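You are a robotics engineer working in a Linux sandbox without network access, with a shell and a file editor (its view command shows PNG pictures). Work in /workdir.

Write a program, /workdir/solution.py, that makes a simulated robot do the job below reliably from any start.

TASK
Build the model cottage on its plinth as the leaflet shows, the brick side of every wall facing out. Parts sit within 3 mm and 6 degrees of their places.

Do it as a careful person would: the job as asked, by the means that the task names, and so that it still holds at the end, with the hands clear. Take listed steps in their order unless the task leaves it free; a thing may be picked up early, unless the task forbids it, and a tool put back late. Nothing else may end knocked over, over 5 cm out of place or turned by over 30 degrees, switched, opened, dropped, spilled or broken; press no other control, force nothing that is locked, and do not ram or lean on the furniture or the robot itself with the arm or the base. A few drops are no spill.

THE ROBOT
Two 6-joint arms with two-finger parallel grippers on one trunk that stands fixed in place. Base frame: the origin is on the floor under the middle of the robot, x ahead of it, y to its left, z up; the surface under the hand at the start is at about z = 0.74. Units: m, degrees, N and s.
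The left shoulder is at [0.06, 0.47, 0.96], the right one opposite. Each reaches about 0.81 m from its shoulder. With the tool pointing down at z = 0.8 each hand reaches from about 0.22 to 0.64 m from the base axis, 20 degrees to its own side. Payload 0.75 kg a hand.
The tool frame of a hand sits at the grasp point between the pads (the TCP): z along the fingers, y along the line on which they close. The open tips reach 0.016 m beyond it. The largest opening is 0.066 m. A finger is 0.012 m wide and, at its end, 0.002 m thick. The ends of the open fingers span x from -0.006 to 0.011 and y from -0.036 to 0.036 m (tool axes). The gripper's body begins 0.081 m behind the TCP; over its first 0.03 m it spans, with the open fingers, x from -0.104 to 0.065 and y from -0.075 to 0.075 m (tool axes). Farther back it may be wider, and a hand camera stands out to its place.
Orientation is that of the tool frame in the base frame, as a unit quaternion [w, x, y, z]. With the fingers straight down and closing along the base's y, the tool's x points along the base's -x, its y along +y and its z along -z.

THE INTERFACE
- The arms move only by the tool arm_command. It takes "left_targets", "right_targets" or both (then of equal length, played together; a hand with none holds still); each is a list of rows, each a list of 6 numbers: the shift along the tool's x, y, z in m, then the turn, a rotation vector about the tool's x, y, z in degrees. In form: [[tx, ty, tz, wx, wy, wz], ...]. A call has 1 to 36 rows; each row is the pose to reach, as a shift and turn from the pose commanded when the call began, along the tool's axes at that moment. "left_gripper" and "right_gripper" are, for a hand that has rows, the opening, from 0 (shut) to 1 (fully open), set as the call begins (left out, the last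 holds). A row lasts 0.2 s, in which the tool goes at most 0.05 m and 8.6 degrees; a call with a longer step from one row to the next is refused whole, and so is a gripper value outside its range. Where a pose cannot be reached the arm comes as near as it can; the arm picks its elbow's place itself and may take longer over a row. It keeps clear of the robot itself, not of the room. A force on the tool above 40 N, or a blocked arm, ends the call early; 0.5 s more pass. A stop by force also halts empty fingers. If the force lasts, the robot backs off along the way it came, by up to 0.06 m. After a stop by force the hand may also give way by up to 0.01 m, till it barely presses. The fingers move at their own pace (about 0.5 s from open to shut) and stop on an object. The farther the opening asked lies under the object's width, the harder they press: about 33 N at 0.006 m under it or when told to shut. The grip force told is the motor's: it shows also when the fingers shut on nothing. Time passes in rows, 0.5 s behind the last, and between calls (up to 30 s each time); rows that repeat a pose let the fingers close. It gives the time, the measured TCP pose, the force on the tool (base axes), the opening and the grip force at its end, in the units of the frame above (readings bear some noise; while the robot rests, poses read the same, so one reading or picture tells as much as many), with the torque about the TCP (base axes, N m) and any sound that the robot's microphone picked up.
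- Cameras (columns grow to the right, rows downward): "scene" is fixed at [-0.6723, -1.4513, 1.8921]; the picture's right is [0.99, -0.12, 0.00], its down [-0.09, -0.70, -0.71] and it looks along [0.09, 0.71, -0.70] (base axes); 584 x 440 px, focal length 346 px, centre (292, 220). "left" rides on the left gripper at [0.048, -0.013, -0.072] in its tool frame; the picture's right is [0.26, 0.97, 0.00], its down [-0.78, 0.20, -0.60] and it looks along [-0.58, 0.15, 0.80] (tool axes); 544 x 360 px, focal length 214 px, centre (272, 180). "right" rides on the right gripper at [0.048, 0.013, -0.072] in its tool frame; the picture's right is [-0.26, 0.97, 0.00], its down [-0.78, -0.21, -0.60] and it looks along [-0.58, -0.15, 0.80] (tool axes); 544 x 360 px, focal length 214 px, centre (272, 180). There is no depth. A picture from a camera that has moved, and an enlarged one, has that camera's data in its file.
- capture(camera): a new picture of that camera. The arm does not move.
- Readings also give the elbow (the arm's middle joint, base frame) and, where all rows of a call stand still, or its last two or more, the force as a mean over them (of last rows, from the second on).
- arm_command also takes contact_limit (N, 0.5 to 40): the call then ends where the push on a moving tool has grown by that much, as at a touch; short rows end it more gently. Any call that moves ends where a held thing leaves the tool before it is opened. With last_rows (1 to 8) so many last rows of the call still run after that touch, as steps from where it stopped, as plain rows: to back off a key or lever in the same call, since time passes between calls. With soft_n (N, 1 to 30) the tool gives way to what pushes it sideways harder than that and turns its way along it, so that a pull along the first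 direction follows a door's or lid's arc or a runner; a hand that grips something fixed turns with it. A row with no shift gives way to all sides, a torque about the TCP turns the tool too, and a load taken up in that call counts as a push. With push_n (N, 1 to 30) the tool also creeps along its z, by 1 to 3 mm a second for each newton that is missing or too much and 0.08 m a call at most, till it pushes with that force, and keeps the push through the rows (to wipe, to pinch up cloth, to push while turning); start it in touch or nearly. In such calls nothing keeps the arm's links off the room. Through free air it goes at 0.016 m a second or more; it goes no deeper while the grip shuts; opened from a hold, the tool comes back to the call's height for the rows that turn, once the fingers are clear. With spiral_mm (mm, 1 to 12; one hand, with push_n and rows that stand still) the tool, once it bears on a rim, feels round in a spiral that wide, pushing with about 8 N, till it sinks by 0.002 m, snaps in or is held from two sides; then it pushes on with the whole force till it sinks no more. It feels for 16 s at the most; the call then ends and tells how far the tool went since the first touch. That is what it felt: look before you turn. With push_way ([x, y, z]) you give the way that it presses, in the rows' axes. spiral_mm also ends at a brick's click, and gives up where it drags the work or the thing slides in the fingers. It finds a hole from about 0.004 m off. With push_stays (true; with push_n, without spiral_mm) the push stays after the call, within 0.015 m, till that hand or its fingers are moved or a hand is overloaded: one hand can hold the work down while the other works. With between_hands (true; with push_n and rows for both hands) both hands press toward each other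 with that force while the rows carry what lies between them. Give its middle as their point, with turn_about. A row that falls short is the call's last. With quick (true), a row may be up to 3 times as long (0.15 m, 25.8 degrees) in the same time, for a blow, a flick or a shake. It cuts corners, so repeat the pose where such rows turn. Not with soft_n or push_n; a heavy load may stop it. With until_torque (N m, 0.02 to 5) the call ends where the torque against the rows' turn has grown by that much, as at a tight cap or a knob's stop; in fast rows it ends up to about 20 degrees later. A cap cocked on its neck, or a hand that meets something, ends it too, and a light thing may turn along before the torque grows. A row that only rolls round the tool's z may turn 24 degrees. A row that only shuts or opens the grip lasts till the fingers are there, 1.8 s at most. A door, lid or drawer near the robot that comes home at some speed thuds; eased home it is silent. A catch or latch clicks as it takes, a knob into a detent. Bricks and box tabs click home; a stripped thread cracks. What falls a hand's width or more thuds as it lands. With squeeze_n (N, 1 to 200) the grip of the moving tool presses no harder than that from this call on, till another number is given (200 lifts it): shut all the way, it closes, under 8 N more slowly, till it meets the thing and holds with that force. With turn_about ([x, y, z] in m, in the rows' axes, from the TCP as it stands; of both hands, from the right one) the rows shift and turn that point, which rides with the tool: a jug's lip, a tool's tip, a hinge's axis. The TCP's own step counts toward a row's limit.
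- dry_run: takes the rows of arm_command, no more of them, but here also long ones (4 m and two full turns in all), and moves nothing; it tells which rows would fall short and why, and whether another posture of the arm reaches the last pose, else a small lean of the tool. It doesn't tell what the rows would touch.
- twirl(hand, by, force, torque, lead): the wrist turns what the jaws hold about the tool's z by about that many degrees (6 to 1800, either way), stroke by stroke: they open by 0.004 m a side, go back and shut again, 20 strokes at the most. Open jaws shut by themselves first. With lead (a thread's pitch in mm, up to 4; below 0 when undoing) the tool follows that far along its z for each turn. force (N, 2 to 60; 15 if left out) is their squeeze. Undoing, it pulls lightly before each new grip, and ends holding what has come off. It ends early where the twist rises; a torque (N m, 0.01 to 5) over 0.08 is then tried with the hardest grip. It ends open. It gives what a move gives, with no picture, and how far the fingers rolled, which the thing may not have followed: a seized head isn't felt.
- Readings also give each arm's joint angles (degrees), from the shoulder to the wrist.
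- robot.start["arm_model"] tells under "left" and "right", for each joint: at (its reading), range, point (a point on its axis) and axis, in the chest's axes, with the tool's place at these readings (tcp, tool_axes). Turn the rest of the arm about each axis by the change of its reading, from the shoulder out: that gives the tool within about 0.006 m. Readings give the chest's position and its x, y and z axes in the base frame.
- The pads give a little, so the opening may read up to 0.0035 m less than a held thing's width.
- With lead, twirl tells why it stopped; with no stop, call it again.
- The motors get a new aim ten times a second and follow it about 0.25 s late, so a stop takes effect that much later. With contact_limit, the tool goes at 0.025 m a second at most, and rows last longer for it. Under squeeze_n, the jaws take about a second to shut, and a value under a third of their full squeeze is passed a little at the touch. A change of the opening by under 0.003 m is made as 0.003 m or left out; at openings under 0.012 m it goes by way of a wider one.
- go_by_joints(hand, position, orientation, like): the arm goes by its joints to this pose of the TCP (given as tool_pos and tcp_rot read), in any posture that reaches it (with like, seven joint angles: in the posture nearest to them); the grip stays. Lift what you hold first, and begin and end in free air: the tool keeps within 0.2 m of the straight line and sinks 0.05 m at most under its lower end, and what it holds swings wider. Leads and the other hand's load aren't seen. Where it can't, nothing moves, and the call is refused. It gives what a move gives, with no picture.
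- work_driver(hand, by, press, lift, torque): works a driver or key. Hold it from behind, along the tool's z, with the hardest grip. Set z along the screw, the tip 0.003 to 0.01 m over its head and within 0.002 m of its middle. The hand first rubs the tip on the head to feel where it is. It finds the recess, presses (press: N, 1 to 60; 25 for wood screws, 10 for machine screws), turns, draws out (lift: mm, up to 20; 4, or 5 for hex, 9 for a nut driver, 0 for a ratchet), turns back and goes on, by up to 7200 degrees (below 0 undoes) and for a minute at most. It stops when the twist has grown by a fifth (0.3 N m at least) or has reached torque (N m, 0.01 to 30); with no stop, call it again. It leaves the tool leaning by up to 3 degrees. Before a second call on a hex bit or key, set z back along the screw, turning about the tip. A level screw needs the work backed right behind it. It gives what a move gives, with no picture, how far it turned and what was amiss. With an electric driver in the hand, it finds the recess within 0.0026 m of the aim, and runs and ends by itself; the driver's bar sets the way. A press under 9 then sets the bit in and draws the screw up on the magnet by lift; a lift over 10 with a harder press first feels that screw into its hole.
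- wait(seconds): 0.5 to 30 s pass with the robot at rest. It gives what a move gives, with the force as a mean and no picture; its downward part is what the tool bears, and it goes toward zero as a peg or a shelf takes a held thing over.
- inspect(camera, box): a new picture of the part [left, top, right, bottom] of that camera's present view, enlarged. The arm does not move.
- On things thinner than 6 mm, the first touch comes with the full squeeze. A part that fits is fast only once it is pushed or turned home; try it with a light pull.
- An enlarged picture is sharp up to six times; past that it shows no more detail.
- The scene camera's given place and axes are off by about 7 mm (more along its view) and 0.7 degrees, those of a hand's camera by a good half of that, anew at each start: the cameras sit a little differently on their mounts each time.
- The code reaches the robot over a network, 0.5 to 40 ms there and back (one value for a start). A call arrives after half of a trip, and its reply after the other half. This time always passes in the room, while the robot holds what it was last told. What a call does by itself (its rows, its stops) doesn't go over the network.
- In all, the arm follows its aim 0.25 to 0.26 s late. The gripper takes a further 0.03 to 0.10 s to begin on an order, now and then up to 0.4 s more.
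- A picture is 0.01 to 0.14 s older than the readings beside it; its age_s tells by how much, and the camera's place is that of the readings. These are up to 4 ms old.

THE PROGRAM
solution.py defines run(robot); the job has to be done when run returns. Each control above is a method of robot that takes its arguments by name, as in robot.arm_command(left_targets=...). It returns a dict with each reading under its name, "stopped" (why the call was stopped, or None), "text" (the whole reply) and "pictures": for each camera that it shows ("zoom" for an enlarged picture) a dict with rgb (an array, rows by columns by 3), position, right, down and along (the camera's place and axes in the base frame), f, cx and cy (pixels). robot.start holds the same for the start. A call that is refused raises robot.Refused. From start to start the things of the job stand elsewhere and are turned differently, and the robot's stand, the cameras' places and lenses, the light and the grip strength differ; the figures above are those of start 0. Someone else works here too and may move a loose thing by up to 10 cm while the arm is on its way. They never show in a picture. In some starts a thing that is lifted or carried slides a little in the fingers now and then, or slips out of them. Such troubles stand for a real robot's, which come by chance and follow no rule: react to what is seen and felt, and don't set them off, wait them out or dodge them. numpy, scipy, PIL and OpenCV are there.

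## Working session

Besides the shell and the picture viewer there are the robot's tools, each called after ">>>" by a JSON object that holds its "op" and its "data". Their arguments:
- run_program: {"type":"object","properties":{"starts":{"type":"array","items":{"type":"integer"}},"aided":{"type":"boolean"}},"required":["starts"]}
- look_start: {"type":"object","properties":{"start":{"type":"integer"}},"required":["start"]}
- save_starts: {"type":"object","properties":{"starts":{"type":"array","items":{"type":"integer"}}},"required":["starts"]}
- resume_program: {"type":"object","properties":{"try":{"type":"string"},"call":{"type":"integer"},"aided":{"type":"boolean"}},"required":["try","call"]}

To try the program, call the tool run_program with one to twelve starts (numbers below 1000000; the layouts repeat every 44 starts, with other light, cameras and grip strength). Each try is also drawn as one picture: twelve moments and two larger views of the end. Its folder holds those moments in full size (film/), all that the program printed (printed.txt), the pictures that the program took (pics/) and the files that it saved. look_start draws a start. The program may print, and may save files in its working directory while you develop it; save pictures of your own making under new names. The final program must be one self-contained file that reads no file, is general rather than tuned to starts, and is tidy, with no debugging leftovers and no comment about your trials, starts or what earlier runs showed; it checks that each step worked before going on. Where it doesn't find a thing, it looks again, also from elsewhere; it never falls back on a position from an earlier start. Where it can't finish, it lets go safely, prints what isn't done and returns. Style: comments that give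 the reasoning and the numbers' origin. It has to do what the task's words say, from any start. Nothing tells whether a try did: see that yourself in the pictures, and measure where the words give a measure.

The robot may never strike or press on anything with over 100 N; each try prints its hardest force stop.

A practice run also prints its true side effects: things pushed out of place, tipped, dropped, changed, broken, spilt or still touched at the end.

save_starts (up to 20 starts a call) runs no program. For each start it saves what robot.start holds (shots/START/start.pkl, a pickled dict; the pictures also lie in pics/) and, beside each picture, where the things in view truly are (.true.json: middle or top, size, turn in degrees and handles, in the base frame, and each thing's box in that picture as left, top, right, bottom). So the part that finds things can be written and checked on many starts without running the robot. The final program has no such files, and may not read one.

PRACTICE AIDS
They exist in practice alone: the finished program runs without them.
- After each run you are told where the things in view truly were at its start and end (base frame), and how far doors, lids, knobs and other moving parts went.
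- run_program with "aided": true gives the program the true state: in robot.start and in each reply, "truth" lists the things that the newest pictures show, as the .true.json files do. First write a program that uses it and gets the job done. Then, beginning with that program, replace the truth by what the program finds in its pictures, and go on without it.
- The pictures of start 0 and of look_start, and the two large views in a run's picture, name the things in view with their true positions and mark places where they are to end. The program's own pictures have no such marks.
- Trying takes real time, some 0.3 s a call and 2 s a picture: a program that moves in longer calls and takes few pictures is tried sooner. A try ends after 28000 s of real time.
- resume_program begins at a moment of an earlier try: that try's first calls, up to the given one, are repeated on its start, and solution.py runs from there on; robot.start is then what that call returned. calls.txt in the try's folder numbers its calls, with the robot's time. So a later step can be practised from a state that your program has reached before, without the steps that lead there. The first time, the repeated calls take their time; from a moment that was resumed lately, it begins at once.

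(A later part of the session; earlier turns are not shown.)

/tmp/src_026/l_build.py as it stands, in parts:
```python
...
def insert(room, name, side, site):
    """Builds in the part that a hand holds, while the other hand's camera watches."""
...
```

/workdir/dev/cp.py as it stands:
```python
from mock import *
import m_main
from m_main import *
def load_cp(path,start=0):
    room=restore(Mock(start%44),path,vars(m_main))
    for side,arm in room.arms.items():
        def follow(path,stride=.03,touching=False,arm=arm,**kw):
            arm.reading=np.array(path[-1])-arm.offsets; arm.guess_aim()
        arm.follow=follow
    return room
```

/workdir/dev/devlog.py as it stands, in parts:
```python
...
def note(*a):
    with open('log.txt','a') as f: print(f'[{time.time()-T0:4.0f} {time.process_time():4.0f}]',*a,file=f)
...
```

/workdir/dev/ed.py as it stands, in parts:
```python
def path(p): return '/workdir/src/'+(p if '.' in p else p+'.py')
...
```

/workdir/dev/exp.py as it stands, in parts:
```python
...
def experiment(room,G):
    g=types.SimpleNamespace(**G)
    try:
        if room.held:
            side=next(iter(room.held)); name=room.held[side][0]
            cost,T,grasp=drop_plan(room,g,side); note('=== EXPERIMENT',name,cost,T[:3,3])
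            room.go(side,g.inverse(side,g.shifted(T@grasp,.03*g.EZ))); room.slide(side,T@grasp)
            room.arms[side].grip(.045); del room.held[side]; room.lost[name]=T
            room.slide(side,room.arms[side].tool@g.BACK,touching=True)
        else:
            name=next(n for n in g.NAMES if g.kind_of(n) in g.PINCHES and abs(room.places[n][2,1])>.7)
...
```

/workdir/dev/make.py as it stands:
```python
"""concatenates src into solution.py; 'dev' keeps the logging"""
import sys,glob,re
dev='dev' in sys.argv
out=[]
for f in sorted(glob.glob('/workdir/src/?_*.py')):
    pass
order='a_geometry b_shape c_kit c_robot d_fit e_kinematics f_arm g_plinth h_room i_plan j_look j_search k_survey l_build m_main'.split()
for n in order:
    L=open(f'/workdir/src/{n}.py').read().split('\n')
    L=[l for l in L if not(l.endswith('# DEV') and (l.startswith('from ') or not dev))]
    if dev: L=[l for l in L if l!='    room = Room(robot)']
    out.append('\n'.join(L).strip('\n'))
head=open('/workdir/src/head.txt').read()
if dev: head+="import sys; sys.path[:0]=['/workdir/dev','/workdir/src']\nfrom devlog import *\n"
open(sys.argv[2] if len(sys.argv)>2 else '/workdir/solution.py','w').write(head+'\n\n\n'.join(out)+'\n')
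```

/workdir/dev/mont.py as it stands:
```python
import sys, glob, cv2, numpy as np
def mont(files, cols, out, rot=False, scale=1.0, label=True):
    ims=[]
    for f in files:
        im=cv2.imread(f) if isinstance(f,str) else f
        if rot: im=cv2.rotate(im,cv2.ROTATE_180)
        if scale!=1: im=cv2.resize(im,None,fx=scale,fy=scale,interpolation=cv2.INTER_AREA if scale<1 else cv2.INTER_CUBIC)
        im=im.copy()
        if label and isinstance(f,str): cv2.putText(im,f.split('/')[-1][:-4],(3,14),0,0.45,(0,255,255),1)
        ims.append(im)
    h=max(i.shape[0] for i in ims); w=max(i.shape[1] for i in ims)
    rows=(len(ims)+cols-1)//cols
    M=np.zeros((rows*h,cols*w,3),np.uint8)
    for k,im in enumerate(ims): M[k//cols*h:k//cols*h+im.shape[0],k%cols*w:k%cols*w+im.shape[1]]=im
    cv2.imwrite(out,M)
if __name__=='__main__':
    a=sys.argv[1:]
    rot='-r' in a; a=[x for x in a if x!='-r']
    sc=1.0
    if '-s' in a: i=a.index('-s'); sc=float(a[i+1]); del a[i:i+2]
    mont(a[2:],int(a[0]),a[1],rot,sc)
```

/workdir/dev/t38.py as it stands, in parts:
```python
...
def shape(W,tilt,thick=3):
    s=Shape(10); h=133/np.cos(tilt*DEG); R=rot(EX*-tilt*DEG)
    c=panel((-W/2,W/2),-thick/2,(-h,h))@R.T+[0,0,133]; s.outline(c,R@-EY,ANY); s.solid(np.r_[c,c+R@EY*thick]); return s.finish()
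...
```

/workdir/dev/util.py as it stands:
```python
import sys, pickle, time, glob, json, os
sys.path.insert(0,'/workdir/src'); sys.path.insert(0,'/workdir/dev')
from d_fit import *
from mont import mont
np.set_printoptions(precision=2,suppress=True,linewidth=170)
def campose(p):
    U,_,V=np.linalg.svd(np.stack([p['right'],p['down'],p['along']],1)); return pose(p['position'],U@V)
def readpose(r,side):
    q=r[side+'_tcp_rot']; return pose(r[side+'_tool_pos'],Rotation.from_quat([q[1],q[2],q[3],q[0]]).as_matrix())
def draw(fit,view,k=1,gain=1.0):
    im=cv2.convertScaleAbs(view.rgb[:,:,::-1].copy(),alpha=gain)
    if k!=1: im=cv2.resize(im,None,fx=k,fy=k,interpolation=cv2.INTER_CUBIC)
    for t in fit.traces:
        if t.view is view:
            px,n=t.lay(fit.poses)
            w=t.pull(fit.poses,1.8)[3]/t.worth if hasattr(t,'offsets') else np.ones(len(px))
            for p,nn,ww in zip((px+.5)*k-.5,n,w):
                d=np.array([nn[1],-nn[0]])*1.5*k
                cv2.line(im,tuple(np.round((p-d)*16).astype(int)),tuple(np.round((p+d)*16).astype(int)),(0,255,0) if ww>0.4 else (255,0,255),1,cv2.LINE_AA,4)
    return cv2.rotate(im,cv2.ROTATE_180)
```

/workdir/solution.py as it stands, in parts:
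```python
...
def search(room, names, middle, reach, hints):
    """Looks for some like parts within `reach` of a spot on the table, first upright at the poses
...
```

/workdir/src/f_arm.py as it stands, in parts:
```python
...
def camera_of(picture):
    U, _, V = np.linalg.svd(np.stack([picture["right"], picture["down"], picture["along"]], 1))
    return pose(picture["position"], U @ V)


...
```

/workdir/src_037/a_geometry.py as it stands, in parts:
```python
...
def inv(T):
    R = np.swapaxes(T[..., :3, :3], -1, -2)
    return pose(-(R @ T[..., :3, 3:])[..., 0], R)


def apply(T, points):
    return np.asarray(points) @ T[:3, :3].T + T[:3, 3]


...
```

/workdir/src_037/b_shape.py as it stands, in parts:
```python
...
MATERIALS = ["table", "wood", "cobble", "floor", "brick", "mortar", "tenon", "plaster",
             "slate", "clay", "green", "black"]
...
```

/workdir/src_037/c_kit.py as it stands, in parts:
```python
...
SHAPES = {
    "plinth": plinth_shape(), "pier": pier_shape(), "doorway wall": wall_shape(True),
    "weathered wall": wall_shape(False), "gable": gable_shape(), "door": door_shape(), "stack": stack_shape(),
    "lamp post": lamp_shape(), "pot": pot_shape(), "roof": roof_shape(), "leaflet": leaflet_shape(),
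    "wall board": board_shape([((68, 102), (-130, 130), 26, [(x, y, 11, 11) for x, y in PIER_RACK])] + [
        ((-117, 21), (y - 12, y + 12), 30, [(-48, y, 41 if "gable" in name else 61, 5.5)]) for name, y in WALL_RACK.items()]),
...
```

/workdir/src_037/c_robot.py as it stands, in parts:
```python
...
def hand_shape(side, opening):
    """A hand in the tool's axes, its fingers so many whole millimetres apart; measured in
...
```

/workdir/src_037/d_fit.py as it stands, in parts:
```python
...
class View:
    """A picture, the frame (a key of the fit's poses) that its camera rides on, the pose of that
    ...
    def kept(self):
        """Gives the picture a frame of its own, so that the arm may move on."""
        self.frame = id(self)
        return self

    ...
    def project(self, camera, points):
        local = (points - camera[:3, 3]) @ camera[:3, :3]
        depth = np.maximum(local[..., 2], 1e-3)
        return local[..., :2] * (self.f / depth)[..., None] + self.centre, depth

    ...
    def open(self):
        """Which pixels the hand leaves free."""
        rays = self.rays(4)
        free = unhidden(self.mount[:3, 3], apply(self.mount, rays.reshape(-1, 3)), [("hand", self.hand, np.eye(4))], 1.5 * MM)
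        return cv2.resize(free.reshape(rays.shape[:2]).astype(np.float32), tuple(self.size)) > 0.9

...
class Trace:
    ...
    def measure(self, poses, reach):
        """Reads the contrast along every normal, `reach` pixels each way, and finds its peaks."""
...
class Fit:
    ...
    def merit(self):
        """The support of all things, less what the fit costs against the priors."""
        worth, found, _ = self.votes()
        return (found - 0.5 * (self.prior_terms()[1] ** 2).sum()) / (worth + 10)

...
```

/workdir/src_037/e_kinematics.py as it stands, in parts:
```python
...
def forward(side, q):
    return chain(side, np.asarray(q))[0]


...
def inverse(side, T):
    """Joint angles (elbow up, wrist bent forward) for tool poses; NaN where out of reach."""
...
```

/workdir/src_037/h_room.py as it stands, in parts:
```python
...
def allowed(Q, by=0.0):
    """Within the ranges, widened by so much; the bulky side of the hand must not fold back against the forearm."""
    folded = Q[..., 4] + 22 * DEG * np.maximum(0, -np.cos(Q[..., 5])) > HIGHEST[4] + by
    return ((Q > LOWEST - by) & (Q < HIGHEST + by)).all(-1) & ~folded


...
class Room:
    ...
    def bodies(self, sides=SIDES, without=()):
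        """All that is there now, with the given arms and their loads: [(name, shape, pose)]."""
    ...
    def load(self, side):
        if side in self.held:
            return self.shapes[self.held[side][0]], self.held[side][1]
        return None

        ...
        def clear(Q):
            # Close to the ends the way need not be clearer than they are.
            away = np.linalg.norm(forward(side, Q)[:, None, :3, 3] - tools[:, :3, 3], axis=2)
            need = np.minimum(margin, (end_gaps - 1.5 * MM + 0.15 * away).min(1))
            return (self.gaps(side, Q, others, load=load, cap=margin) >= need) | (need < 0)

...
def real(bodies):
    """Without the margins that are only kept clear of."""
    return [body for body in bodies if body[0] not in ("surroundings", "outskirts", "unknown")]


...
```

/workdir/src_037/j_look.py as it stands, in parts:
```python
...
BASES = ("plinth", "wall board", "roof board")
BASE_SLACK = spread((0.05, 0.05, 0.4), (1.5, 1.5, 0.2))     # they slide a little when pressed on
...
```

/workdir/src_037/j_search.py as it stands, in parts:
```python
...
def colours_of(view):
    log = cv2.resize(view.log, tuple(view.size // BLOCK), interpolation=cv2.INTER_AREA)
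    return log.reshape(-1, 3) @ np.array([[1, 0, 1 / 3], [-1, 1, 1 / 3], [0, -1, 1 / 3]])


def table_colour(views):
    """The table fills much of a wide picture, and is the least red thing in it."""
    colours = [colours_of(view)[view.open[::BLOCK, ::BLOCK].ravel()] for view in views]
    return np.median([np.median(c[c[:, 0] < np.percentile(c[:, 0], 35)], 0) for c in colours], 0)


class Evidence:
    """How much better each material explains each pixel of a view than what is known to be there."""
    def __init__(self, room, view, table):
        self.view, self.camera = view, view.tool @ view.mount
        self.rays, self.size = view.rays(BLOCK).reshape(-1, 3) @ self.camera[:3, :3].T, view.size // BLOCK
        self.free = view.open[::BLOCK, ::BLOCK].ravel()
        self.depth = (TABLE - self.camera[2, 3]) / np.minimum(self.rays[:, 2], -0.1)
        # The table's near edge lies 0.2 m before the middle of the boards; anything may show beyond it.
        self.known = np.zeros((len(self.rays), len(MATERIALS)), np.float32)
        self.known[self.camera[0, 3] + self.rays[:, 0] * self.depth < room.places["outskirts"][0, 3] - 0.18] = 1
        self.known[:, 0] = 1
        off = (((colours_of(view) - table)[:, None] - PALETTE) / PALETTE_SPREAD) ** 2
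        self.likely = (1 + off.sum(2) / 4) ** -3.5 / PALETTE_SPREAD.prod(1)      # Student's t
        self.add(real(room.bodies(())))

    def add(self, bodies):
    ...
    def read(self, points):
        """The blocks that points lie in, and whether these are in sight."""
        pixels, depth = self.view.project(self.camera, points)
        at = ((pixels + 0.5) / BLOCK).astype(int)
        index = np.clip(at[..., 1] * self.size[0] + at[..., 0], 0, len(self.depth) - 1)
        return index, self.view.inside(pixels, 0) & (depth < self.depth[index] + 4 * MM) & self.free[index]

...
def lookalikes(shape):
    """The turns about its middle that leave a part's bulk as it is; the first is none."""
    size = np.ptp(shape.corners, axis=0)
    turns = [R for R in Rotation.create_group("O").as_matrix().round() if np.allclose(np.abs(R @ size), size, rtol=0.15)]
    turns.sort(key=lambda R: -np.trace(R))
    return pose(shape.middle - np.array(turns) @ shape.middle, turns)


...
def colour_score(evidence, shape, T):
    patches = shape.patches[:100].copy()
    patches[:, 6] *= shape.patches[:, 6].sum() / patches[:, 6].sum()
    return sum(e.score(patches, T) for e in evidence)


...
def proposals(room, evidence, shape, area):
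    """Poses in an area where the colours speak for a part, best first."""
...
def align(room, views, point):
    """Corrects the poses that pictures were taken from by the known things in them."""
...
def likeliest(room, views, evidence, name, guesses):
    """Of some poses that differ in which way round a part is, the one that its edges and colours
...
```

```bash
cd /workdir; sed -n 140,307p src/c_kit.py; grep -n "^def " src/e_kinematics.py; sed -n 1,80p src/j_look.py
```

```text
        s.patch(panel((-x, x), -3, (0, 72)), -EY, "mortar", lambda p: within(p[0], p[2], gaps))
        for u, z in gaps:
            s.outline(panel(u, -3.3, z), -EY, -BRICKIER, skip=(0, 2))
    add_bricks(s, 52.5, (0, 8), gaps + [((-x, x), (72, 80))])
    return s.finish()


def gable_shape():
    s = Shape(5)
    x, eaves, apex = 38.5, 54.5, 121
    head = [(eaves, 72), (eaves, 74), (0, apex), (-eaves, 74), (-eaves, 72)]
    s.solid(box_corners((-x, x), (-3, 3), (0, 72)))
    s.solid([(u, y, z) for u, z in head for y in (-3, 3)])
    add_slab(s, [(-x, 0), (x, 0), (x, 72)] + head + [(-x, 72)], 32.5, 0)

    def half(z):
        return min(eaves, (apex - z) * eaves / 47)

    s.patch(panel((-eaves, eaves), 3, (72, apex)), EY, "mortar", lambda p: abs(p[0]) < half(p[2]))
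    add_bricks(s, 32.5, (0, 8), [add_window(s, 0)])
    add_bricks(s, half, (8, 13), [])
    return s.finish()


def door_shape():
    s = Shape(3)
    s.box((-16, 16), (-2.5, 2.5), (-10, 58), "green")
    for x, z in itertools.product(((-9.8, -2), (2, 9.8)), ((5, 22), (28, 49.5))):
        s.outline(panel(x, -2.8, z), -EY, BRIGHTER, fine=True)
    s.outline(circle(10.5, 25, -3.5, 1.4, 6)[:, [0, 2, 1]], -EY, WARMER, fine=True)
    return s.finish()


def stack_shape():
    s = Shape(4)
    s.box((-10.5, 10.5), (-10.5, 10.5), (0, 153))
    s.patch(level((-10.3, 10.3), (-10.3, 10.3), 153), EZ, "mortar")
    for turn in QUARTERS:
        add_courses(s, (-10.3, 10.3), -10.3, 17, turn)
    add_tenon(s, 16)
    s.turned((153, 161.5), (3.8, 3.8), "tenon", rims=(0,))
    s.turned((161.5, 163), (3.8, 2.4), "tenon", rims=(1,))
    return s.finish()


def lamp_shape():
    s = Shape(3)
    for z, radius, material, rims in (
            ((-15, 0), (4.4, 4.4), "black", (0,)), ((0, 12), (7.8, 7.8), "black", (0,)),
            ((12, 18.5), (7.8, 4), "black", ()), ((18.5, 58.5), (4, 4), "black", ()),
            ((58.5, 74), (6.5, 6.5), "plaster", (0,)), ((74, 75.5), (8.5, 8.5), "black", (0,)),
            ((75.5, 82), (8.5, 1.5), "black", (0,))):
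        s.turned(z, radius, material, rims)
    return s.finish()


def pot_shape():
    s = Shape(2)
    s.turned((0, 4.5), (9, 9), "clay", (0,))
    s.turned((4.5, 20), (8, 8), "clay", ())
    s.turned((20, 24), (9, 9), "clay", (0, 1))
    s.outline(circle(0, 0, 24, 4.4, 16), EZ, -BRIGHTER)
    s.outline(circle(0, 0, 0, 5.4, 16), -EZ, -BRIGHTER)
    s.patch(level((-9, 9), (-9, 9), 24), EZ, "clay", lambda p: 5 < np.hypot(p[0], p[1]) < 9)
    return s.finish()


ROOF_APEX = 56.5      # of the underside, above the lower edge of the eaves


def add_slates(s, turn):
    """The running bond on the front slope, or the one turned from it. Mossy slates stand out; the
    joints of the others are faint, so only every third one counts."""
    down = unit([0, -65, -ROOF_APEX])
    up, mossy = np.cross(down, EX), {(1, 7), (2, 3), (2, 6), (2, 8), (4, 3), (4, 6)}
    for row, column in itertools.product(range(7), range(11)):
        middle, moss = (16 * column - 78 - 8 * (row % 2), 0, ROOF_APEX + 6.5) + (11.8 + 12.1 * row) * down, (row, column) in mossy
        for side, half in ((EX, 8), (-EX, 8), (down, 6.05), (-down, 6.05)) if moss or (row + column) % 3 == 0 else ():
            p, way = middle - side * (half - (0.3 if moss else 1.05)), np.cross(up, side) * (1 + 4 * moss)
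            if abs(p[0]) < 84 and 4.5 < p[2] < 56 and (row > 0 or abs(turn[0] @ p - 30) > 15):
                s.edge(turn @ (p - way), turn @ (p + way), turn @ up, side=turn @ side, tone=WARMER if moss else BRIGHTER, fine=not moss)


def roof_shape():
    """Origin: in the middle between the lower edges of the eaves."""
    s = Shape(6)
    half, hole, eaves, lip, thick, crest, fin = 86, (17.5, 42.5), 65, (68, 4), 6.5, 72, 5
    slope = ROOF_APEX / eaves
    up, hole_edge = unit([0, slope, 1]), ROOF_APEX + thick - 12.5 * slope
    for sign in (-1, 1):
        def section(y, x):
            return np.array([(x, y, ROOF_APEX - y * slope), (x, eaves, 0), (x, *lip),
                             (x, y, ROOF_APEX + thick - y * slope)]) * [1, sign, 1]

        for y, x in ((0, (-half, hole[0])), (0, (hole[1], half)), (12.5, hole)):
            s.solid(np.r_[section(y, x[0]), section(y, x[1])])
        s.creases(section(0, -sign * half), (2 * half * sign, 0, 0), skip=(3,))
        s.patch(np.r_[section(8, -half)[2:], section(8, half)[:1:-1]], up * [1, sign, 1], "slate",
                lambda p: not (hole[0] < p[0] < hole[1] and abs(p[1]) < 13))
        s.patch(np.r_[section(0, -half)[:2], section(0, half)[1::-1]], -up * [1, sign, 1], "black")
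        add_slates(s, QUARTERS[1 + sign])
        foot = ROOF_APEX + thick - fin * slope
        rim = np.array([(hole[0], fin, foot), (hole[0], 12.5, hole_edge), (hole[1], 12.5, hole_edge), (hole[1], fin, foot)])
        s.outline(rim * [1, sign, 1], up * [1, sign, 1], ANY, skip=(3,))
        for x in ((-half, hole[0]), (hole[1], half)):
            s.edge((x[0], sign * fin, foot), (x[1], sign * fin, foot), sign * EY, side=EZ, tone=WARMER)
            if sign > 0:
                ridge = [(fin, foot), (fin, crest - 2.4), (fin - 2.2, crest), (2.2 - fin, crest), (-fin, crest - 2.4), (-fin, foot)]
                s.solid([(u, y, z) for u in x for y, z in ridge])
                s.creases([(x[0], y, z) for y, z in ridge], (x[1] - x[0], 0, 0), skip=(5,), material="clay")
    return s.finish()


def board_shape(rails):
    """Origin: on the table under the middle. Rails: x, y, height, and the holes in them."""
    s = Shape(9)
    s.box((-125, 125), (-145, 145), (0, 8), "wood", ends=(1,))
    for x, y, height, holes in rails:
        s.box(x, y, (8, height), "wood", ends=(1,))
        for u, v, a, b in holes:
            s.outline(level((u - a, u + a), (v - b, v + b), height), EZ, -BRIGHTER)
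    return s.finish()


def leaflet_shape():
    """A card that leans back by 30 degrees, and the room of its stand. Origin: under the middle of its lower edge."""
    s = Shape(10)
    card = np.array([(-212, 0, 2), (212, 0, 2), (212, 151, 264), (-212, 151, 264)])
    s.outline(card, (0, -262, 151), ANY)
    s.solid(np.r_[card, box_corners((-212, 212), (200,), (0, 264))])
    # It is white, which looks like table or cobbles; its pictures show all the rest.
    s.finish().shows = np.where(np.isin(MATERIALS, ("table", "cobble")), 1, 0.1)
    return s


PIER_RACK = [(85, y) for y in (-108, -36, 36, 108)]
WALL_RACK = {"doorway wall": -115, "weathered wall": -50, "first gable": 25, "second gable": 100}
SHAPES = {
    "plinth": plinth_shape(), "pier": pier_shape(), "doorway wall": wall_shape(True),
    "weathered wall": wall_shape(False), "gable": gable_shape(), "door": door_shape(), "stack": stack_shape(),
    "lamp post": lamp_shape(), "pot": pot_shape(), "roof": roof_shape(), "leaflet": leaflet_shape(),
    "wall board": board_shape([((68, 102), (-130, 130), 26, [(x, y, 11, 11) for x, y in PIER_RACK])] + [
        ((-117, 21), (y - 12, y + 12), 30, [(-48, y, 41 if "gable" in name else 61, 5.5)]) for name, y in WALL_RACK.items()]),
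    "roof board": board_shape([((-119, 119), (-102, -68), 26, [(-85, -85, 17.7, 4.2)])])}


def site(x, y, yaw=0, z=0):
    return upright(x * MM, y * MM, z * MM, yaw * DEG)


# Where the parts are kept on the two boards. The piers may be anywhere round the wall board.
RACKS = {"wall board": {name: site(-48, y, 0, 10) for name, y in WALL_RACK.items()},
         "roof board": {"door": site(-85, -85, 0, 26), "stack": site(85, -85, 0, 26), "lamp post": site(-20, -85, 0, 26),
                        "pot": site(100, -12, 0, 8), "roof": site(-20, 60, 0, 8)}}
# The leaflet's steps: the parts of a step, and their places on the plinth. Like parts may swap.
# Door and stack are one step there; the door comes first, as the stack would be in the hand's way.
# For the same reason the back piers come before the front ones.
STEPS = [
    (["door"], [site(*DOOR_SLOT)]),
    (["stack"], [site(*STACK_SOCKET)]),
    ([f"pier {k + 1}" for k in range(4)], [site(*PIER_SOCKETS[k], 90 * k) for k in (2, 3, 1, 0)]),
    (["first gable", "second gable"], [site(-65, 19, -90), site(65, 19, 90)]),
    (["doorway wall"], [site(0, -26)]),
    (["weathered wall"], [site(0, 64, 180)]),
    (["roof"], [site(0, 19, 0, 121 - ROOF_APEX)]),
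    (["lamp post"], [site(*LAMP_HOLE)]),
    (["pot"], [site(*STACK_SOCKET, 0, 153)])]
NAMES = [name for names, _ in STEPS for name in names]
13:def about(axis, angle):
24:def chain(side, q):
39:def forward(side, q):
43:def joint_jacobian(side, q):
48:def inverse(side, T):
63:def read_joints(side, reply):
from i_plan import *  # DEV
from g_plinth import *  # DEV
from devlog import *  # DEV

# ----------------------------------------------------------------------------
# Measuring known things with the hands' cameras
# ----------------------------------------------------------------------------
BASES = ("plinth", "wall board", "roof board")
BASE_SLACK = spread((0.05, 0.05, 0.4), (1.5, 1.5, 0.2))     # they slide a little when pressed on
LOOSE_SLACK = spread(2, 2)                                  # of a thing about to be measured
GRIP_SLACK = spread((1.2, 2.5, 1.5), (2.5, 0.8, 2.5))       # tool axes: the pads fix only what they close on
LEAD = 0.06             # in support, that a part needs over its lookalikes; by chance they come out up to 0.03 ahead


def rest_slack(room, name):
    """How far a thing that has been measured and left alone may be from where it is taken to be.
    Built parts stand flat in their holes, but nothing holds the roof along its ridge, and it may tilt the stack."""
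    if name in BASES:
        return BASE_SLACK
    if name == "roof":
        return spread(1, (2.5, 0.7, 0.7))
    pushed = name == "stack" and "roof" in room.built
    return spread((0.4, 0.4, 1.5), (0.6, 0.6, 0.3)) if name in room.built and not pushed else spread(1, 0.7)


def put(room, name, T, base=None):
    room.shapes[name], room.places[name] = SHAPES[kind_of(name)], T
    room.lost.pop(name, None)
    room.bases.pop(name, None)
    if base:
        room.bases[name] = base


def take_away(room, name):
    for known in (room.places, room.bases, room.built, room.doubtful):
        known.pop(name, None)


def lose(room, name):
    room.lost[name] = room.places[name]
    take_away(room, name)


def middle_of(room, name):
    return apply(room.pose_of(name), room.shapes[name].middle)


def neighbours(room, point, without=(), reach=0.1, count=3):
    """The parts at rest that are nearest to a point and the boards under them, as landmarks."""
    away = {name: np.linalg.norm(middle_of(room, name) - point) for name in room.places
            if name in NAMES and name not in without}
    near = [name for name in sorted(away, key=away.get)[:count] if away[name] < reach]
    return near + sorted({room.bases[name] for name in [*near, *without] if name in room.bases})


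def measure(room, views, name, slack, landmarks=(), guess=None):
    """Fits a thing, the hands and some landmarks round it to pictures. A held thing's slack is about the pads."""
    bodies = real(room.bodies(SIDES if any(view.frame in SIDES for view in views) else ()))
    poses, priors, holder = {n: T for n, _, T in bodies}, {}, room.holder(name)
    poses[name] = poses[name] if guess is None else guess
    for other in [*landmarks, name]:
        base = room.bases.get(other)
        priors[other] = Prior(inv(poses.get(base, np.eye(4))) @ poses[other], slack if other == name else rest_slack(room, other), base)
    if holder:
        priors[holder] = Prior(forward(holder, room.arms[holder].q), HAND_SLACK)
        priors[name] = Prior(pose(PAD), slack, holder, inv(poses[name]) @ poses[holder] @ pose(PAD))
    for view in views:
        priors[view.frame] = Prior(view.tool, view.slack)
        poses.setdefault(view.frame, view.tool)
    return Fit(views, poses, priors, {n: shape for n, shape, _ in bodies}, [name, *landmarks]).hunt()


def move_base(room, base, T):
    """Takes a base to lie flat at a pose, and what rests on it to have gone with it."""
    before = room.places[base]
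    room.places[base] = upright(T[0, 3], T[1, 3], before[2, 3], yaw_of(T))
    for name in [name for name in room.bases if room.bases[name] == base]:
        room.places[name] = room.places[base] @ inv(before) @ room.places[name]
```

```bash
cd /workdir; cat > dev/w1.py <<'E'
"""rebuilds the views of a run offline and tries the search's proposals"""
import sys,glob,json,time
sys.path.insert(0,'/workdir/dev')
from cp import *
from util import draw
from mont import mont
from PIL import Image
def rebuild(room,files):
    views=[]
    for f in files:
        p=json.load(open(f[:-4]+'.json')); p['rgb']=np.array(Image.open(f).convert('RGB')); best=None
        for side,arm in room.arms.items():
            tool=camera_of(p)@inv(arm.told_mount); q=inverse(side,tool)
            if not np.isfinite(q).all() or not allowed(q+arm.offsets): continue
            v=View(p,side,forward(side,q+arm.offsets),arm.mount,hand_shape(side,66)).kept()
            fit=measure(room,[v],'plinth',BASE_SLACK,list(BASES[1:])); s=fit.merit()
            if best is None or s>best[0]: best=(s,v,side)
        if best: views.append(best[1]); print(f[-12:],best[2],round(best[0],2))
    return views
if __name__=='__main__':
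    room=load_cp('/workdir/runs/038_start388/cp/122.pkl',388); print(room.held.keys()); room.held.clear()
    F=sorted(glob.glob('/workdir/runs/039_start388/pics/*.png'))[:10]
    views=rebuild(room,F[:6]); views=align(room,views,np.array([.39,-.07,.77]))
    pickle.dump([(v.rgb,v.f,v.centre,v.tool,v.mount,v.slack) for v in views],open('/workdir/dev/w1.pkl','wb'))
    table=table_colour(views); print(table)
    for v in views:
        px=v.project(v.tool@v.mount,np.array([[.387,-.069,.746]]))[0][0]; c=colours_of(v).reshape(*(v.size//2)[::-1],3)
        i,j=(px/2).astype(int); 
        if 0<=j<180 and 0<=i<272: print(px,np.median(c[max(j-3,0):j+4,max(i-3,0):i+4].reshape(-1,3),0)-table, v.rgb[2*j,2*i])
E
cd dev; OMP_NUM_THREADS=1 python w1.py
```

```text
dict_keys(['left'])
166_zoom.png left 0.73
169_zoom.png left 0.71
172_zoom.png right 0.72
174_zoom.png right 0.66
176_zoom.png right 0.7
178_zoom.png right 0.57
[-0.05  0.11  5.13]
[273.67 112.7 ] [0.09 0.01 0.39] [255 245 214]
[313.28 152.61] [0.08 0.01 0.39] [255 247 217]
[241.1  108.17] [ 0.07 -0.04  0.31] [228 222 205]
[267.48 112.13] [ 0.07 -0.03  0.27] [221 215 198]
[315.27 122.01] [ 0.07 -0.04  0.27] [221 214 198]
[168.9   95.88] [ 0.08 -0.02  0.27] [222 214 194]
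```

```bash
cd /workdir; python - <<'E'
import sys; sys.path.insert(0,'dev')
from ed import sub
import inspect,ed; print(inspect.getsource(ed))
E
cat > dev/w2.py <<'E'
from w1 import *
room=load_cp('/workdir/runs/038_start388/cp/122.pkl',388); room.held.clear()
views=[]
for rgb,f,c,tool,mount,slack in pickle.load(open('/workdir/dev/w1.pkl','rb')):
    v=View(dict(rgb=rgb,f=f,cx=c[0]+.5,cy=c[1]+.5),'x',tool,mount,hand_shape('left' if mount[1,3]<0 else 'right',66)).kept(); v.slack=slack; views.append(v)
table=table_colour(views); name='weathered wall'; shape=SHAPES[name]
print(room.places['outskirts'][:3,3])
ev=[Evidence(room,v,table) for v in views]
k=MATERIALS.index('plaster')
mont([cv2.resize(cv2.applyColorMap(np.uint8((e.odds[:,k].reshape(e.size[::-1])+3)*42),cv2.COLORMAP_JET),(544,360)) for e in ev],3,'/tmp/o.jpg',scale=.7)
area=np.array([.38,-.09])[:,None]+[-.16,.16]
for rep in range(3):
    t=time.time(); P=proposals(room,ev,shape,area)
    print(time.time()-t,[(apply(T,shape.middle),round(T[2,1],2)) for T in P],colour_score(ev,shape,P))
    print(likeliest(room,views,ev,name,P[0]@lookalikes(shape)))
E
python - <<'E'
import sys; sys.path.insert(0,'/workdir/dev')
from ed import sub
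s=open('/workdir/src/j_search.py').read()
s=s.replace("""        self.add(real(room.bodies(())))
""","""        # Plaster that faces up gets no warm light from the boards, and is as grey as the cobbles.
        plaster, cobble = map(MATERIALS.index, ("plaster", "cobble"))
        self.likely[:, plaster] = self.likely[:, [plaster, cobble]].max(1)
        self.add(real(room.bodies(())))
""")
open('/workdir/src/j_search.py','w').write(s)
E
cd dev; rm -f log.txt; OMP_NUM_THREADS=1 python w2.py; cat log.txt
```

```text
def path(p): return '/workdir/src/'+(p if '.' in p else p+'.py')
def sub(p,a,b):
    p=path(p); s=open(p).read(); assert s.count(a)>=1,(p,a); open(p,'w').write(s.replace(a,b))
def cut(p,a,b,new):
    p=path(p); s=open(p).read(); i=s.index(a); j=s.index(b,i) if b else len(s); open(p,'w').write(s[:i]+new+s[j:])

[ 0.52 -0.03  0.74]
3.199044704437256 [(array([ 0.39, -0.07,  0.75]), 1.0), (array([ 0.39, -0.07,  0.75]), 1.0), (array([ 0.39, -0.07,  0.75]), 0.99)] [533.5  505.42 501.9 ]
(array([[-0.42,  0.01,  0.91,  0.36],
       [ 0.91,  0.  ,  0.42, -0.08],
       [-0.  ,  1.  , -0.01,  0.74],
       [ 0.  ,  0.  ,  0.  ,  1.  ]]), 0.0098642401441571)
3.2565784454345703 [(array([ 0.39, -0.07,  0.75]), 1.0), (array([ 0.39, -0.07,  0.75]), 1.0)] [536.3  493.47]
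(array([[-0.42,  0.01,  0.91,  0.36],
       [ 0.91,  0.  ,  0.42, -0.08],
       [-0.  ,  1.  , -0.01,  0.74],
       [ 0.  ,  0.  ,  0.  ,  1.  ]]), 0.009360389815973313)
3.282383918762207 [(array([ 0.39, -0.07,  0.75]), 1.0), (array([ 0.39, -0.07,  0.75]), 0.98), (array([ 0.4 , -0.07,  0.75]), 0.99)] [540.31 501.62 488.35]
(array([[-0.42,  0.01,  0.91,  0.36],
       [ 0.91,  0.  ,  0.42, -0.08],
       [-0.  ,  1.  , -0.01,  0.74],
       [ 0.  ,  0.  ,  0.  ,  1.  ]]), 0.008747692954702124)
[   8    9]   likeliest weathered wall [ 0.36 -0.08  0.74] 773 ['0.87/525', '0.87/499', '0.17/-797', '0.15/-857']
[   8    9]   views 1
[  16   17]   likeliest weathered wall [ 0.36 -0.08  0.74] 773 ['0.87/525', '0.87/499', '0.14/-652', '0.25/-1033']
[  16   17]   views 2
[  26   27]   likeliest weathered wall [ 0.36 -0.08  0.74] 773 ['0.87/523', '0.87/500', '0.48/-1072', '0.25/-876']
[  26   27]   views 3
```

```bash
cd /workdir; python - <<'E'
s=open('dev/exp.py').read()
s=s.replace("""    g=types.SimpleNamespace(**G)
""","""    g=types.SimpleNamespace(**G); search=G['search']; fails=[]
    def capped(*a):
        ok=search(*a)
        if not ok: note('=== SEARCH FAILED'); raise SystemExit(0)
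        return ok
    G['search']=capped
""")
open('dev/exp.py','w').write(s)
E
python dev/make.py dev; ls dev/exp.on; python -c "import ast;ast.parse(open('/workdir/solution.py').read())"
```

```text
dev/exp.on
```

>>> {"op": "resume_program", "data": {"try": "038_start388", "call": 122, "aided": true}}

```text
start 388: the program ran to its end; ended at 629 s after 64 calls; force stops 0; side effects: none; picture: runs/040_start388/film.png
truly, at the start (base frame, m): cottage plinth middle [0.546, -0.027, 0.753], turned -96.0 degrees; corner pier middle [0.402, 0.144, 0.794], turned -89.0 degrees; corner pier middle [0.474, 0.145, 0.794], turned -89.0 degrees; corner pier middle [0.546, 0.146, 0.794], turned -89.0 degrees; corner pier middle [0.671, 0.197, 0.783], turned -50.0 degrees; doorway wall middle [0.393, 0.277, 0.786], turned -89.0 degrees; weathered wall middle [0.458, 0.278, 0.786], turned -89.0 degrees; gable wall middle [0.533, 0.279, 0.81], turned -89.0 degrees; gable wall middle [0.608, 0.28, 0.81], turned -89.0 degrees; model door middle [0.444, -0.219, 0.79], turned -89.0 degrees; chimney stack middle [0.447, -0.389, 0.839], turned -89.0 degrees; model lamp post middle [0.445, -0.284, 0.799], turned -89.0 degrees; slate roof middle [0.59, -0.281, 0.784], turned -89.0 degrees; wall parts board middle [0.509, 0.231, 0.755], turned -89.0 degrees
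truly, at the end (base frame, m): cottage plinth middle [0.551, -0.026, 0.753], turned -94.0 degrees; corner pier middle [0.402, 0.144, 0.794], turned -89.0 degrees; corner pier middle [0.546, 0.146, 0.794], turned -89.0 degrees; corner pier middle [0.671, 0.197, 0.783], turned -50.0 degrees; doorway wall middle [0.393, 0.277, 0.786], turned -89.0 degrees; weathered wall middle [0.421, -0.071, 0.743], turned 91.0 degrees; gable wall middle [0.533, 0.279, 0.81], turned -89.0 degrees; gable wall middle [0.608, 0.28, 0.81], turned -89.0 degrees; model door middle [0.444, -0.219, 0.79], turned -89.0 degrees; chimney stack middle [0.447, -0.389, 0.839], turned -89.0 degrees; model lamp post middle [0.445, -0.284, 0.799], turned -89.0 degrees; slate roof middle [0.59, -0.281, 0.784], turned -89.0 degrees; roof parts board middle [0.53, -0.303, 0.753], turned -89.0 degrees; wall parts board middle [0.509, 0.231, 0.755], turned -89.0 degrees; cottage leaflet middle [0.804, -0.032, 0.873], turned -89.0 degrees
```

```bash
cd /workdir; cut -c1-260 runs/040_start388/log.txt; tail -42 runs/040_start388/moves.txt | cut -c1-150
```

```text
[   4    2] === EXPERIMENT weathered wall 0.0 [ 0.38 -0.09  0.75]
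[  81   15]   likeliest weathered wall [ 0.36 -0.09  0.74] 773 ['0.87/590', '0.87/565', '0.13/-660', '0.18/-865']
[  81   15]   views 1
[ 120   20]   likeliest weathered wall [ 0.36 -0.09  0.74] 405 ['0.87/404', '0.87/405', '0.18/-318', '0.17/-360']
[ 120   20]   views 2
[ 154   27]   likeliest weathered wall [ 0.36 -0.09  0.74] 818 ['0.88/740', '0.88/719', '0.16/-484', '0.14/-565']
[ 154   27]   views 3
[ 155   27] judge weathered wall False [ -14.34   89.81   22.8  -255.87  -57.06  -23.29]
[ 155   27] checkpoint 159 found weathered wall
[ 157   29] judge weathered wall False [ -14.34   89.81   22.8  -255.87  -57.06  -23.29]
[ 159   30] swivel weathered wall inf left 0.029192388155425113 [ 0.96  0.28 -0.  ] [-48.  -0.  63.]
[ 159   30] pinch weathered wall 1.504468907290331 right 0.033 [[-0.4   0.    0.92  0.36]
 [ 0.92  0.    0.4  -0.09]
 [ 0.    1.   -0.    0.74]] [inf, 2.2, inf, 1.5, 25.8, 3.3, 25.8, 3.7, 2.4, 1.5, 2.5, 1.5, 2.7, 3.6, 2.6, 1.7]
[ 159   30]   at [52.  -2.   6.5] [-0. -0. -1.]
[ 176   30]   fit4 weathered wall [('r', 0.92, 50)] {} moved [-0.06  0.1  -0.03  0.68  0.42 -0.11]
[ 180   30] close weathered wall [ 0.14  0.06  0.   -0.88  0.97  0.1 ] [ 0.6 -1.8  8.2]
[ 184   30] TROUBLE the right hand shut to 0.0 mm, which is not the weathered wall
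[ 227   33]   fit5 weathered wall [('1', 0.65, 127), ('1', 0.58, 109), ('1', 0.89, 118)] {'plinth': 0.74} moved [-0.48 -0.04 -5.97  7.7  -0.73  0.71]
[ 227   33] judge weathered wall False [  -9.89   90.33   17.63 -245.8   -57.24  -22.64]
[ 227   33] checkpoint 177 found weathered wall
[ 228   34] judge weathered wall False [  -9.89   90.33   17.63 -245.8   -57.24  -22.64]
[ 229   35] swivel weathered wall inf left 0.029192388155425113 [ 0.98  0.17 -0.01] [-48.  -0.  63.]
[ 230   35] pinch weathered wall 1.0822639320919314 right 0.033 [[-0.3   0.    0.95  0.37]
 [ 0.95  0.01  0.3  -0.09]
 [-0.01  1.   -0.01  0.74]] [inf, 2.9, inf, 1.1, inf, inf, inf, inf, 3.4, 2.1, 2.7, 1.9, 5.0, 5.0, 4.3, 2.5]
[ 230   35]   at [-52.   -2.    6.5] [-0.   -0.01 -1.  ]
[ 242   36]   fit6 weathered wall [('r', 0.87, 84)] {} moved [ 0.59  0.45  0.13  0.84 -3.3   0.51]
[ 244   36]   fit7 weathered wall [('r', 0.92, 84)] {} moved [-0.01  0.01  0.12  0.58 -1.81  0.41]
[ 247   36] close weathered wall [ 0.35 -0.08  0.12  0.76  1.15  1.65] [-4.1 -4.3  1.3]
[ 249   36] TROUBLE the right hand shut to 0.0 mm, which is not the weathered wall
[  18] l 2 - [ 1.    0.48  0.28 -1.29  3.03 -8.18] [-3.6  4.1  1. ] 4.9 
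[  20] l 1 - [-0.12  0.   -0.11  0.52 -1.03  1.24] [-5.5  3.6  1.5] 4.9 
[  23] l 2 T [-0.58 -0.28  0.09  0.92 -0.62  2.75] [ 5.1 -5.8 -2.1] 44.8 
[  29] r 1 - [-0.19  0.07  0.33  1.83 -0.27 -1.21] [ 3.7 -0.4  1.9] 66.1 
[  33] l 1 - [-0.37 -0.13 -0.21 -0.75 -4.6  -2.38] [3.  0.5 1.6] 44.8 
[  39] l 1 - [ 0.07  0.13  0.12  1.66  2.37 -2.5 ] [1.  0.5 2.8] 65.8 
[  45] l 1 - [-0.28 -0.28 -0.12  0.    1.73  1.95] [-6.8  4.  -1.7] 65.8 
[  49] l 1 - [ 0.1   0.14  0.29 -2.49 -3.03  1.52] [ 3.3 -0.2  2.5] 65.8 
[  54] r 1 - [ 0.03 -0.28 -0.09 -0.67 -0.35  2.7 ] [-3.3 -6.5 -0.9] 66.1 
[  57] r 1 - [-0.3  -0.04  0.13 -2.48  0.62  1.5 ] [ 5.   0.5 -0.2] 66.1 
[  63] r 1 - [0.36 0.14 0.01 2.66 1.04 2.25] [ 0.   0.4 -1.8] 66.1 
[  67] r 1 - [-0.06 -0.13  0.12  0.18  1.7  -1.75] [-4.6 -1.9 -1.2] 66.1 
[  96] r 1 - [-0.07  0.18 -0.58 -2.21  0.05 -0.18] [ 3.9 -0.2  1.8] 66.1 
[ 100] l 1 - [-0.08 -0.2   0.01  1.14  1.34 -0.  ] [-4.2  4.2 -0.3] 65.8 
[ 105] l 1 - [ 0.12 -0.05 -0.21 -0.61  1.05  1.09] [ 2.6 -0.1  2.7] 65.8 
[ 110] r 1 - [ 0.18  0.34 -0.16 -1.56 -2.17  0.85] [-5.3 -6.  -2.1] 66.1 
[ 114] r 1 - [-0.13 -0.42  0.13 -0.49  0.8   2.42] [-8.9 -2.8 -1.4] 66.1 
[ 128] r 1 - [-0.05 -0.13  0.17  0.14 -0.63 -0.85] [ 3.2 -0.8  2.5] 66.1 
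[ 132] l 1 - [ 0.95  0.16  0.28  2.09  4.25 -5.6 ] [-1.8  3.4 -0.4] 65.8 
[ 137] l 1 - [-0.44 -0.42 -0.26 -0.44 -0.86 -0.5 ] [-0.3  0.4 -2.4] 65.8 
[ 141] r 1 - [ 0.02  0.51 -0.36 -1.21 -1.52 -0.88] [-0.2 -1.2  2.4] 66.1 
[ 145] r 1 - [-0.02  0.27 -0.06 -2.14  1.37 -0.85] [-1.4 -3.  -2.2] 66.1 
[ 175] r 1 - [-0.35 -0.07  0.07  0.38 -2.04  1.02] [-3.3 -5.4  1.7] 51.1 
[ 177] r 1 - [ 0.   -0.18  0.01  1.8   0.76  1.29] [-2.7 -4.9  1. ] 51.1 
[ 180] r 1 T [ 0.14  0.06  0.   -0.88  0.97  0.1 ] [ 0.6 -1.8  8.2] 51.1 
[ 187] r 1 T [ 0.47 -0.31 -0.09  1.97  3.11  1.61] [ 1.   1.1 -3. ] 50.8 
[ 194] r 1 - [ 0.01  0.36  0.33  1.7  -0.13 -1.6 ] [ 3.6 -0.1  1.7] 65.8 
[ 200] l 1 - [-0.46 -0.05 -0.08  3.13 -2.43  3.57] [-2.9  8.5 -0.6] 65.8 
[ 207] l 1 - [-0.25  0.28 -0.11 -0.07 -0.71 -1.48] [ 2.3 -0.6  2.5] 65.8 
[ 211] r 1 - [ 0.24 -0.24 -0.02  1.94 -1.58  4.16] [-5.9 -3.2  0. ] 65.8 
[ 224] r 1 - [ 0.1   0.11 -0.28 -0.25  1.66 -0.9 ] [-2.4 -5.5 -0.1] 65.8 
[ 241] r 1 - [-0.05  0.09  0.38 -0.71  0.41 -0.82] [ 4.4  5.9 -1.8] 50.8 
[ 243] r 1 - [-0.2  -0.05 -0.36  1.11  0.01 -1.32] [ 4.3  4.5 -0.8] 50.8 
[ 245] r 1 - [ 0.04 -0.14 -0.34 -0.84 -1.55 -1.67] [0.3 1.7 2.2] 50.8 
[ 247] r 1 T [ 0.35 -0.08  0.12  0.76  1.16  1.65] [-4.1 -4.3  1.3] 50.8 
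```

>>> {"op": "resume_program", "data": {"try": "038_start433", "call": 123, "aided": true}}

```text
start 433: the program ran to its end; ended at 700 s after 76 calls; force stops 0; side effects: none; picture: runs/041_start433/film.png
truly, at the start (base frame, m): cottage plinth middle [0.531, -0.093, 0.753], turned -90.0 degrees; corner pier middle [0.411, -0.009, 0.752], turned -155.0 degrees; corner pier middle [0.474, 0.1, 0.794], turned -90.0 degrees; corner pier middle [0.546, 0.1, 0.794], turned -90.0 degrees; corner pier middle [0.673, 0.175, 0.783], turned -23.0 degrees; doorway wall middle [0.395, 0.233, 0.786], turned -90.0 degrees; weathered wall middle [0.46, 0.233, 0.786], turned -90.0 degrees; gable wall middle [0.535, 0.233, 0.81], turned -90.0 degrees; gable wall middle [0.61, 0.233, 0.81], turned -90.0 degrees; model door middle [0.408, -0.278, 0.79], turned -90.0 degrees; chimney stack middle [0.408, -0.448, 0.839], turned -90.0 degrees; model lamp post middle [0.408, -0.343, 0.799], turned -90.0 degrees; slate roof middle [0.553, -0.342, 0.784], turned -90.0 degrees; wall parts board middle [0.51, 0.185, 0.755], turned -90.0 degrees; roof parts board middle [0.493, -0.363, 0.753], turned -90.0 degrees
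truly, at the end (base frame, m): cottage plinth middle [0.531, -0.093, 0.753], turned -90.0 degrees; corner pier middle [0.411, -0.009, 0.752], turned -155.0 degrees; corner pier middle [0.474, 0.1, 0.794], turned -90.0 degrees; corner pier middle [0.546, 0.1, 0.794], turned -90.0 degrees; corner pier middle [0.673, 0.175, 0.783], turned -23.0 degrees; doorway wall middle [0.395, 0.233, 0.786], turned -90.0 degrees; weathered wall middle [0.46, 0.233, 0.786], turned -90.0 degrees; gable wall middle [0.362, -0.086, 0.743], turned -66.0 degrees; gable wall middle [0.61, 0.233, 0.81], turned -90.0 degrees; model door middle [0.408, -0.278, 0.79], turned -90.0 degrees; chimney stack middle [0.408, -0.448, 0.839], turned -90.0 degrees; model lamp post middle [0.408, -0.343, 0.799], turned -90.0 degrees; slate roof middle [0.553, -0.342, 0.784], turned -90.0 degrees; roof parts board middle [0.493, -0.363, 0.753], turned -90.0 degrees; wall parts board middle [0.51, 0.185, 0.755], turned -90.0 degrees; cottage leaflet middle [0.803, -0.075, 0.873], turned -89.0 degrees
```

>>> {"op": "resume_program", "data": {"try": "038_start476", "call": 116, "aided": true}}

```text
start 476: the program ran to its end; ended at 603 s after 58 calls; force stops 0; side effects: cot front is still touched; picture: runs/042_start476/film.png
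truly, at the start (base frame, m): cottage plinth middle [0.546, -0.027, 0.753], turned -96.0 degrees; corner pier middle [0.402, 0.144, 0.794], turned -89.0 degrees; corner pier middle [0.474, 0.145, 0.794], turned -89.0 degrees; corner pier middle [0.546, 0.146, 0.794], turned -89.0 degrees; corner pier middle [0.671, 0.197, 0.783], turned -50.0 degrees; doorway wall middle [0.393, 0.277, 0.786], turned -89.0 degrees; weathered wall middle [0.458, 0.278, 0.786], turned -89.0 degrees; gable wall middle [0.533, 0.279, 0.81], turned -89.0 degrees; gable wall middle [0.608, 0.28, 0.81], turned -89.0 degrees; model door middle [0.444, -0.219, 0.79], turned -89.0 degrees; chimney stack middle [0.447, -0.389, 0.839], turned -89.0 degrees; model lamp post middle [0.445, -0.284, 0.799], turned -89.0 degrees; slate roof middle [0.59, -0.281, 0.784], turned -89.0 degrees; chimney pot middle [0.52, -0.403, 0.76], turned -89.0 degrees; roof parts board middle [0.53, -0.303, 0.753], turned -89.0 degrees; wall parts board middle [0.509, 0.231, 0.755], turned -89.0 degrees
truly, at the end (base frame, m): cottage plinth middle [0.546, -0.027, 0.753], turned -96.0 degrees; corner pier middle [0.402, 0.144, 0.794], turned -89.0 degrees; corner pier middle [0.474, 0.145, 0.794], turned -89.0 degrees; corner pier middle [0.546, 0.146, 0.794], turned -89.0 degrees; corner pier middle [0.671, 0.197, 0.783], turned -50.0 degrees; doorway wall middle [0.297, 0.072, 1.084], turned -128.0 degrees; weathered wall middle [0.458, 0.278, 0.786], turned -89.0 degrees; gable wall middle [0.533, 0.279, 0.81], turned -89.0 degrees; gable wall middle [0.608, 0.28, 0.81], turned -89.0 degrees; model door middle [0.444, -0.219, 0.79], turned -89.0 degrees; chimney stack middle [0.447, -0.389, 0.839],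 turned -89.0 degrees; model lamp post middle [0.445, -0.284, 0.799], turned -89.0 degrees; slate roof middle [0.59, -0.281, 0.784], turned -89.0 degrees
```

>>> {"op": "resume_program", "data": {"try": "038_start521", "call": 120, "aided": true}}

```text
start 521: the program ran to its end; ended at 687 s after 73 calls; force stops 0; side effects: cot door is still touched; picture: runs/043_start521/film.png
truly, at the start (base frame, m): cottage plinth middle [0.531, -0.093, 0.753], turned -90.0 degrees; corner pier middle [0.411, -0.009, 0.752], turned -155.0 degrees; corner pier middle [0.474, 0.1, 0.794], turned -90.0 degrees; corner pier middle [0.546, 0.1, 0.794], turned -90.0 degrees; corner pier middle [0.673, 0.175, 0.783], turned -23.0 degrees; doorway wall middle [0.395, 0.233, 0.786], turned -90.0 degrees; weathered wall middle [0.46, 0.233, 0.786], turned -90.0 degrees; gable wall middle [0.535, 0.233, 0.81], turned -90.0 degrees; gable wall middle [0.61, 0.233, 0.81], turned -90.0 degrees; model door middle [0.408, -0.278, 0.79], turned -90.0 degrees; chimney stack middle [0.408, -0.448, 0.839], turned -90.0 degrees; model lamp post middle [0.408, -0.343, 0.799], turned -90.0 degrees; slate roof middle [0.553, -0.342, 0.784], turned -90.0 degrees; wall parts board middle [0.51, 0.185, 0.755], turned -90.0 degrees; roof parts board middle [0.493, -0.363, 0.753], turned -90.0 degrees
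truly, at the end (base frame, m): cottage plinth middle [0.531, -0.093, 0.753], turned -90.0 degrees; corner pier middle [0.411, -0.009, 0.752], turned -155.0 degrees; corner pier middle [0.474, 0.1, 0.794], turned -90.0 degrees; corner pier middle [0.546, 0.1, 0.794], turned -90.0 degrees; corner pier middle [0.673, 0.175, 0.783], turned -23.0 degrees; doorway wall middle [0.395, 0.233, 0.786], turned -90.0 degrees; weathered wall middle [0.46, 0.233, 0.786], turned -90.0 degrees; gable wall middle [0.535, 0.233, 0.81], turned -90.0 degrees; gable wall middle [0.61, 0.233, 0.81], turned -90.0 degrees; model door middle [0.353, 0.001, 1.108], turned -138.0 degrees; chimney stack middle [0.408, -0.448, 0.839], turned -90.0 degrees; model lamp post middle [0.407, -0.343, 0.799], turned -90.0 degrees; slate roof middle [0.552, -0.342, 0.784], turned -90.0 degrees; wall parts board middle [0.51, 0.185, 0.755], turned -90.0 degrees
```

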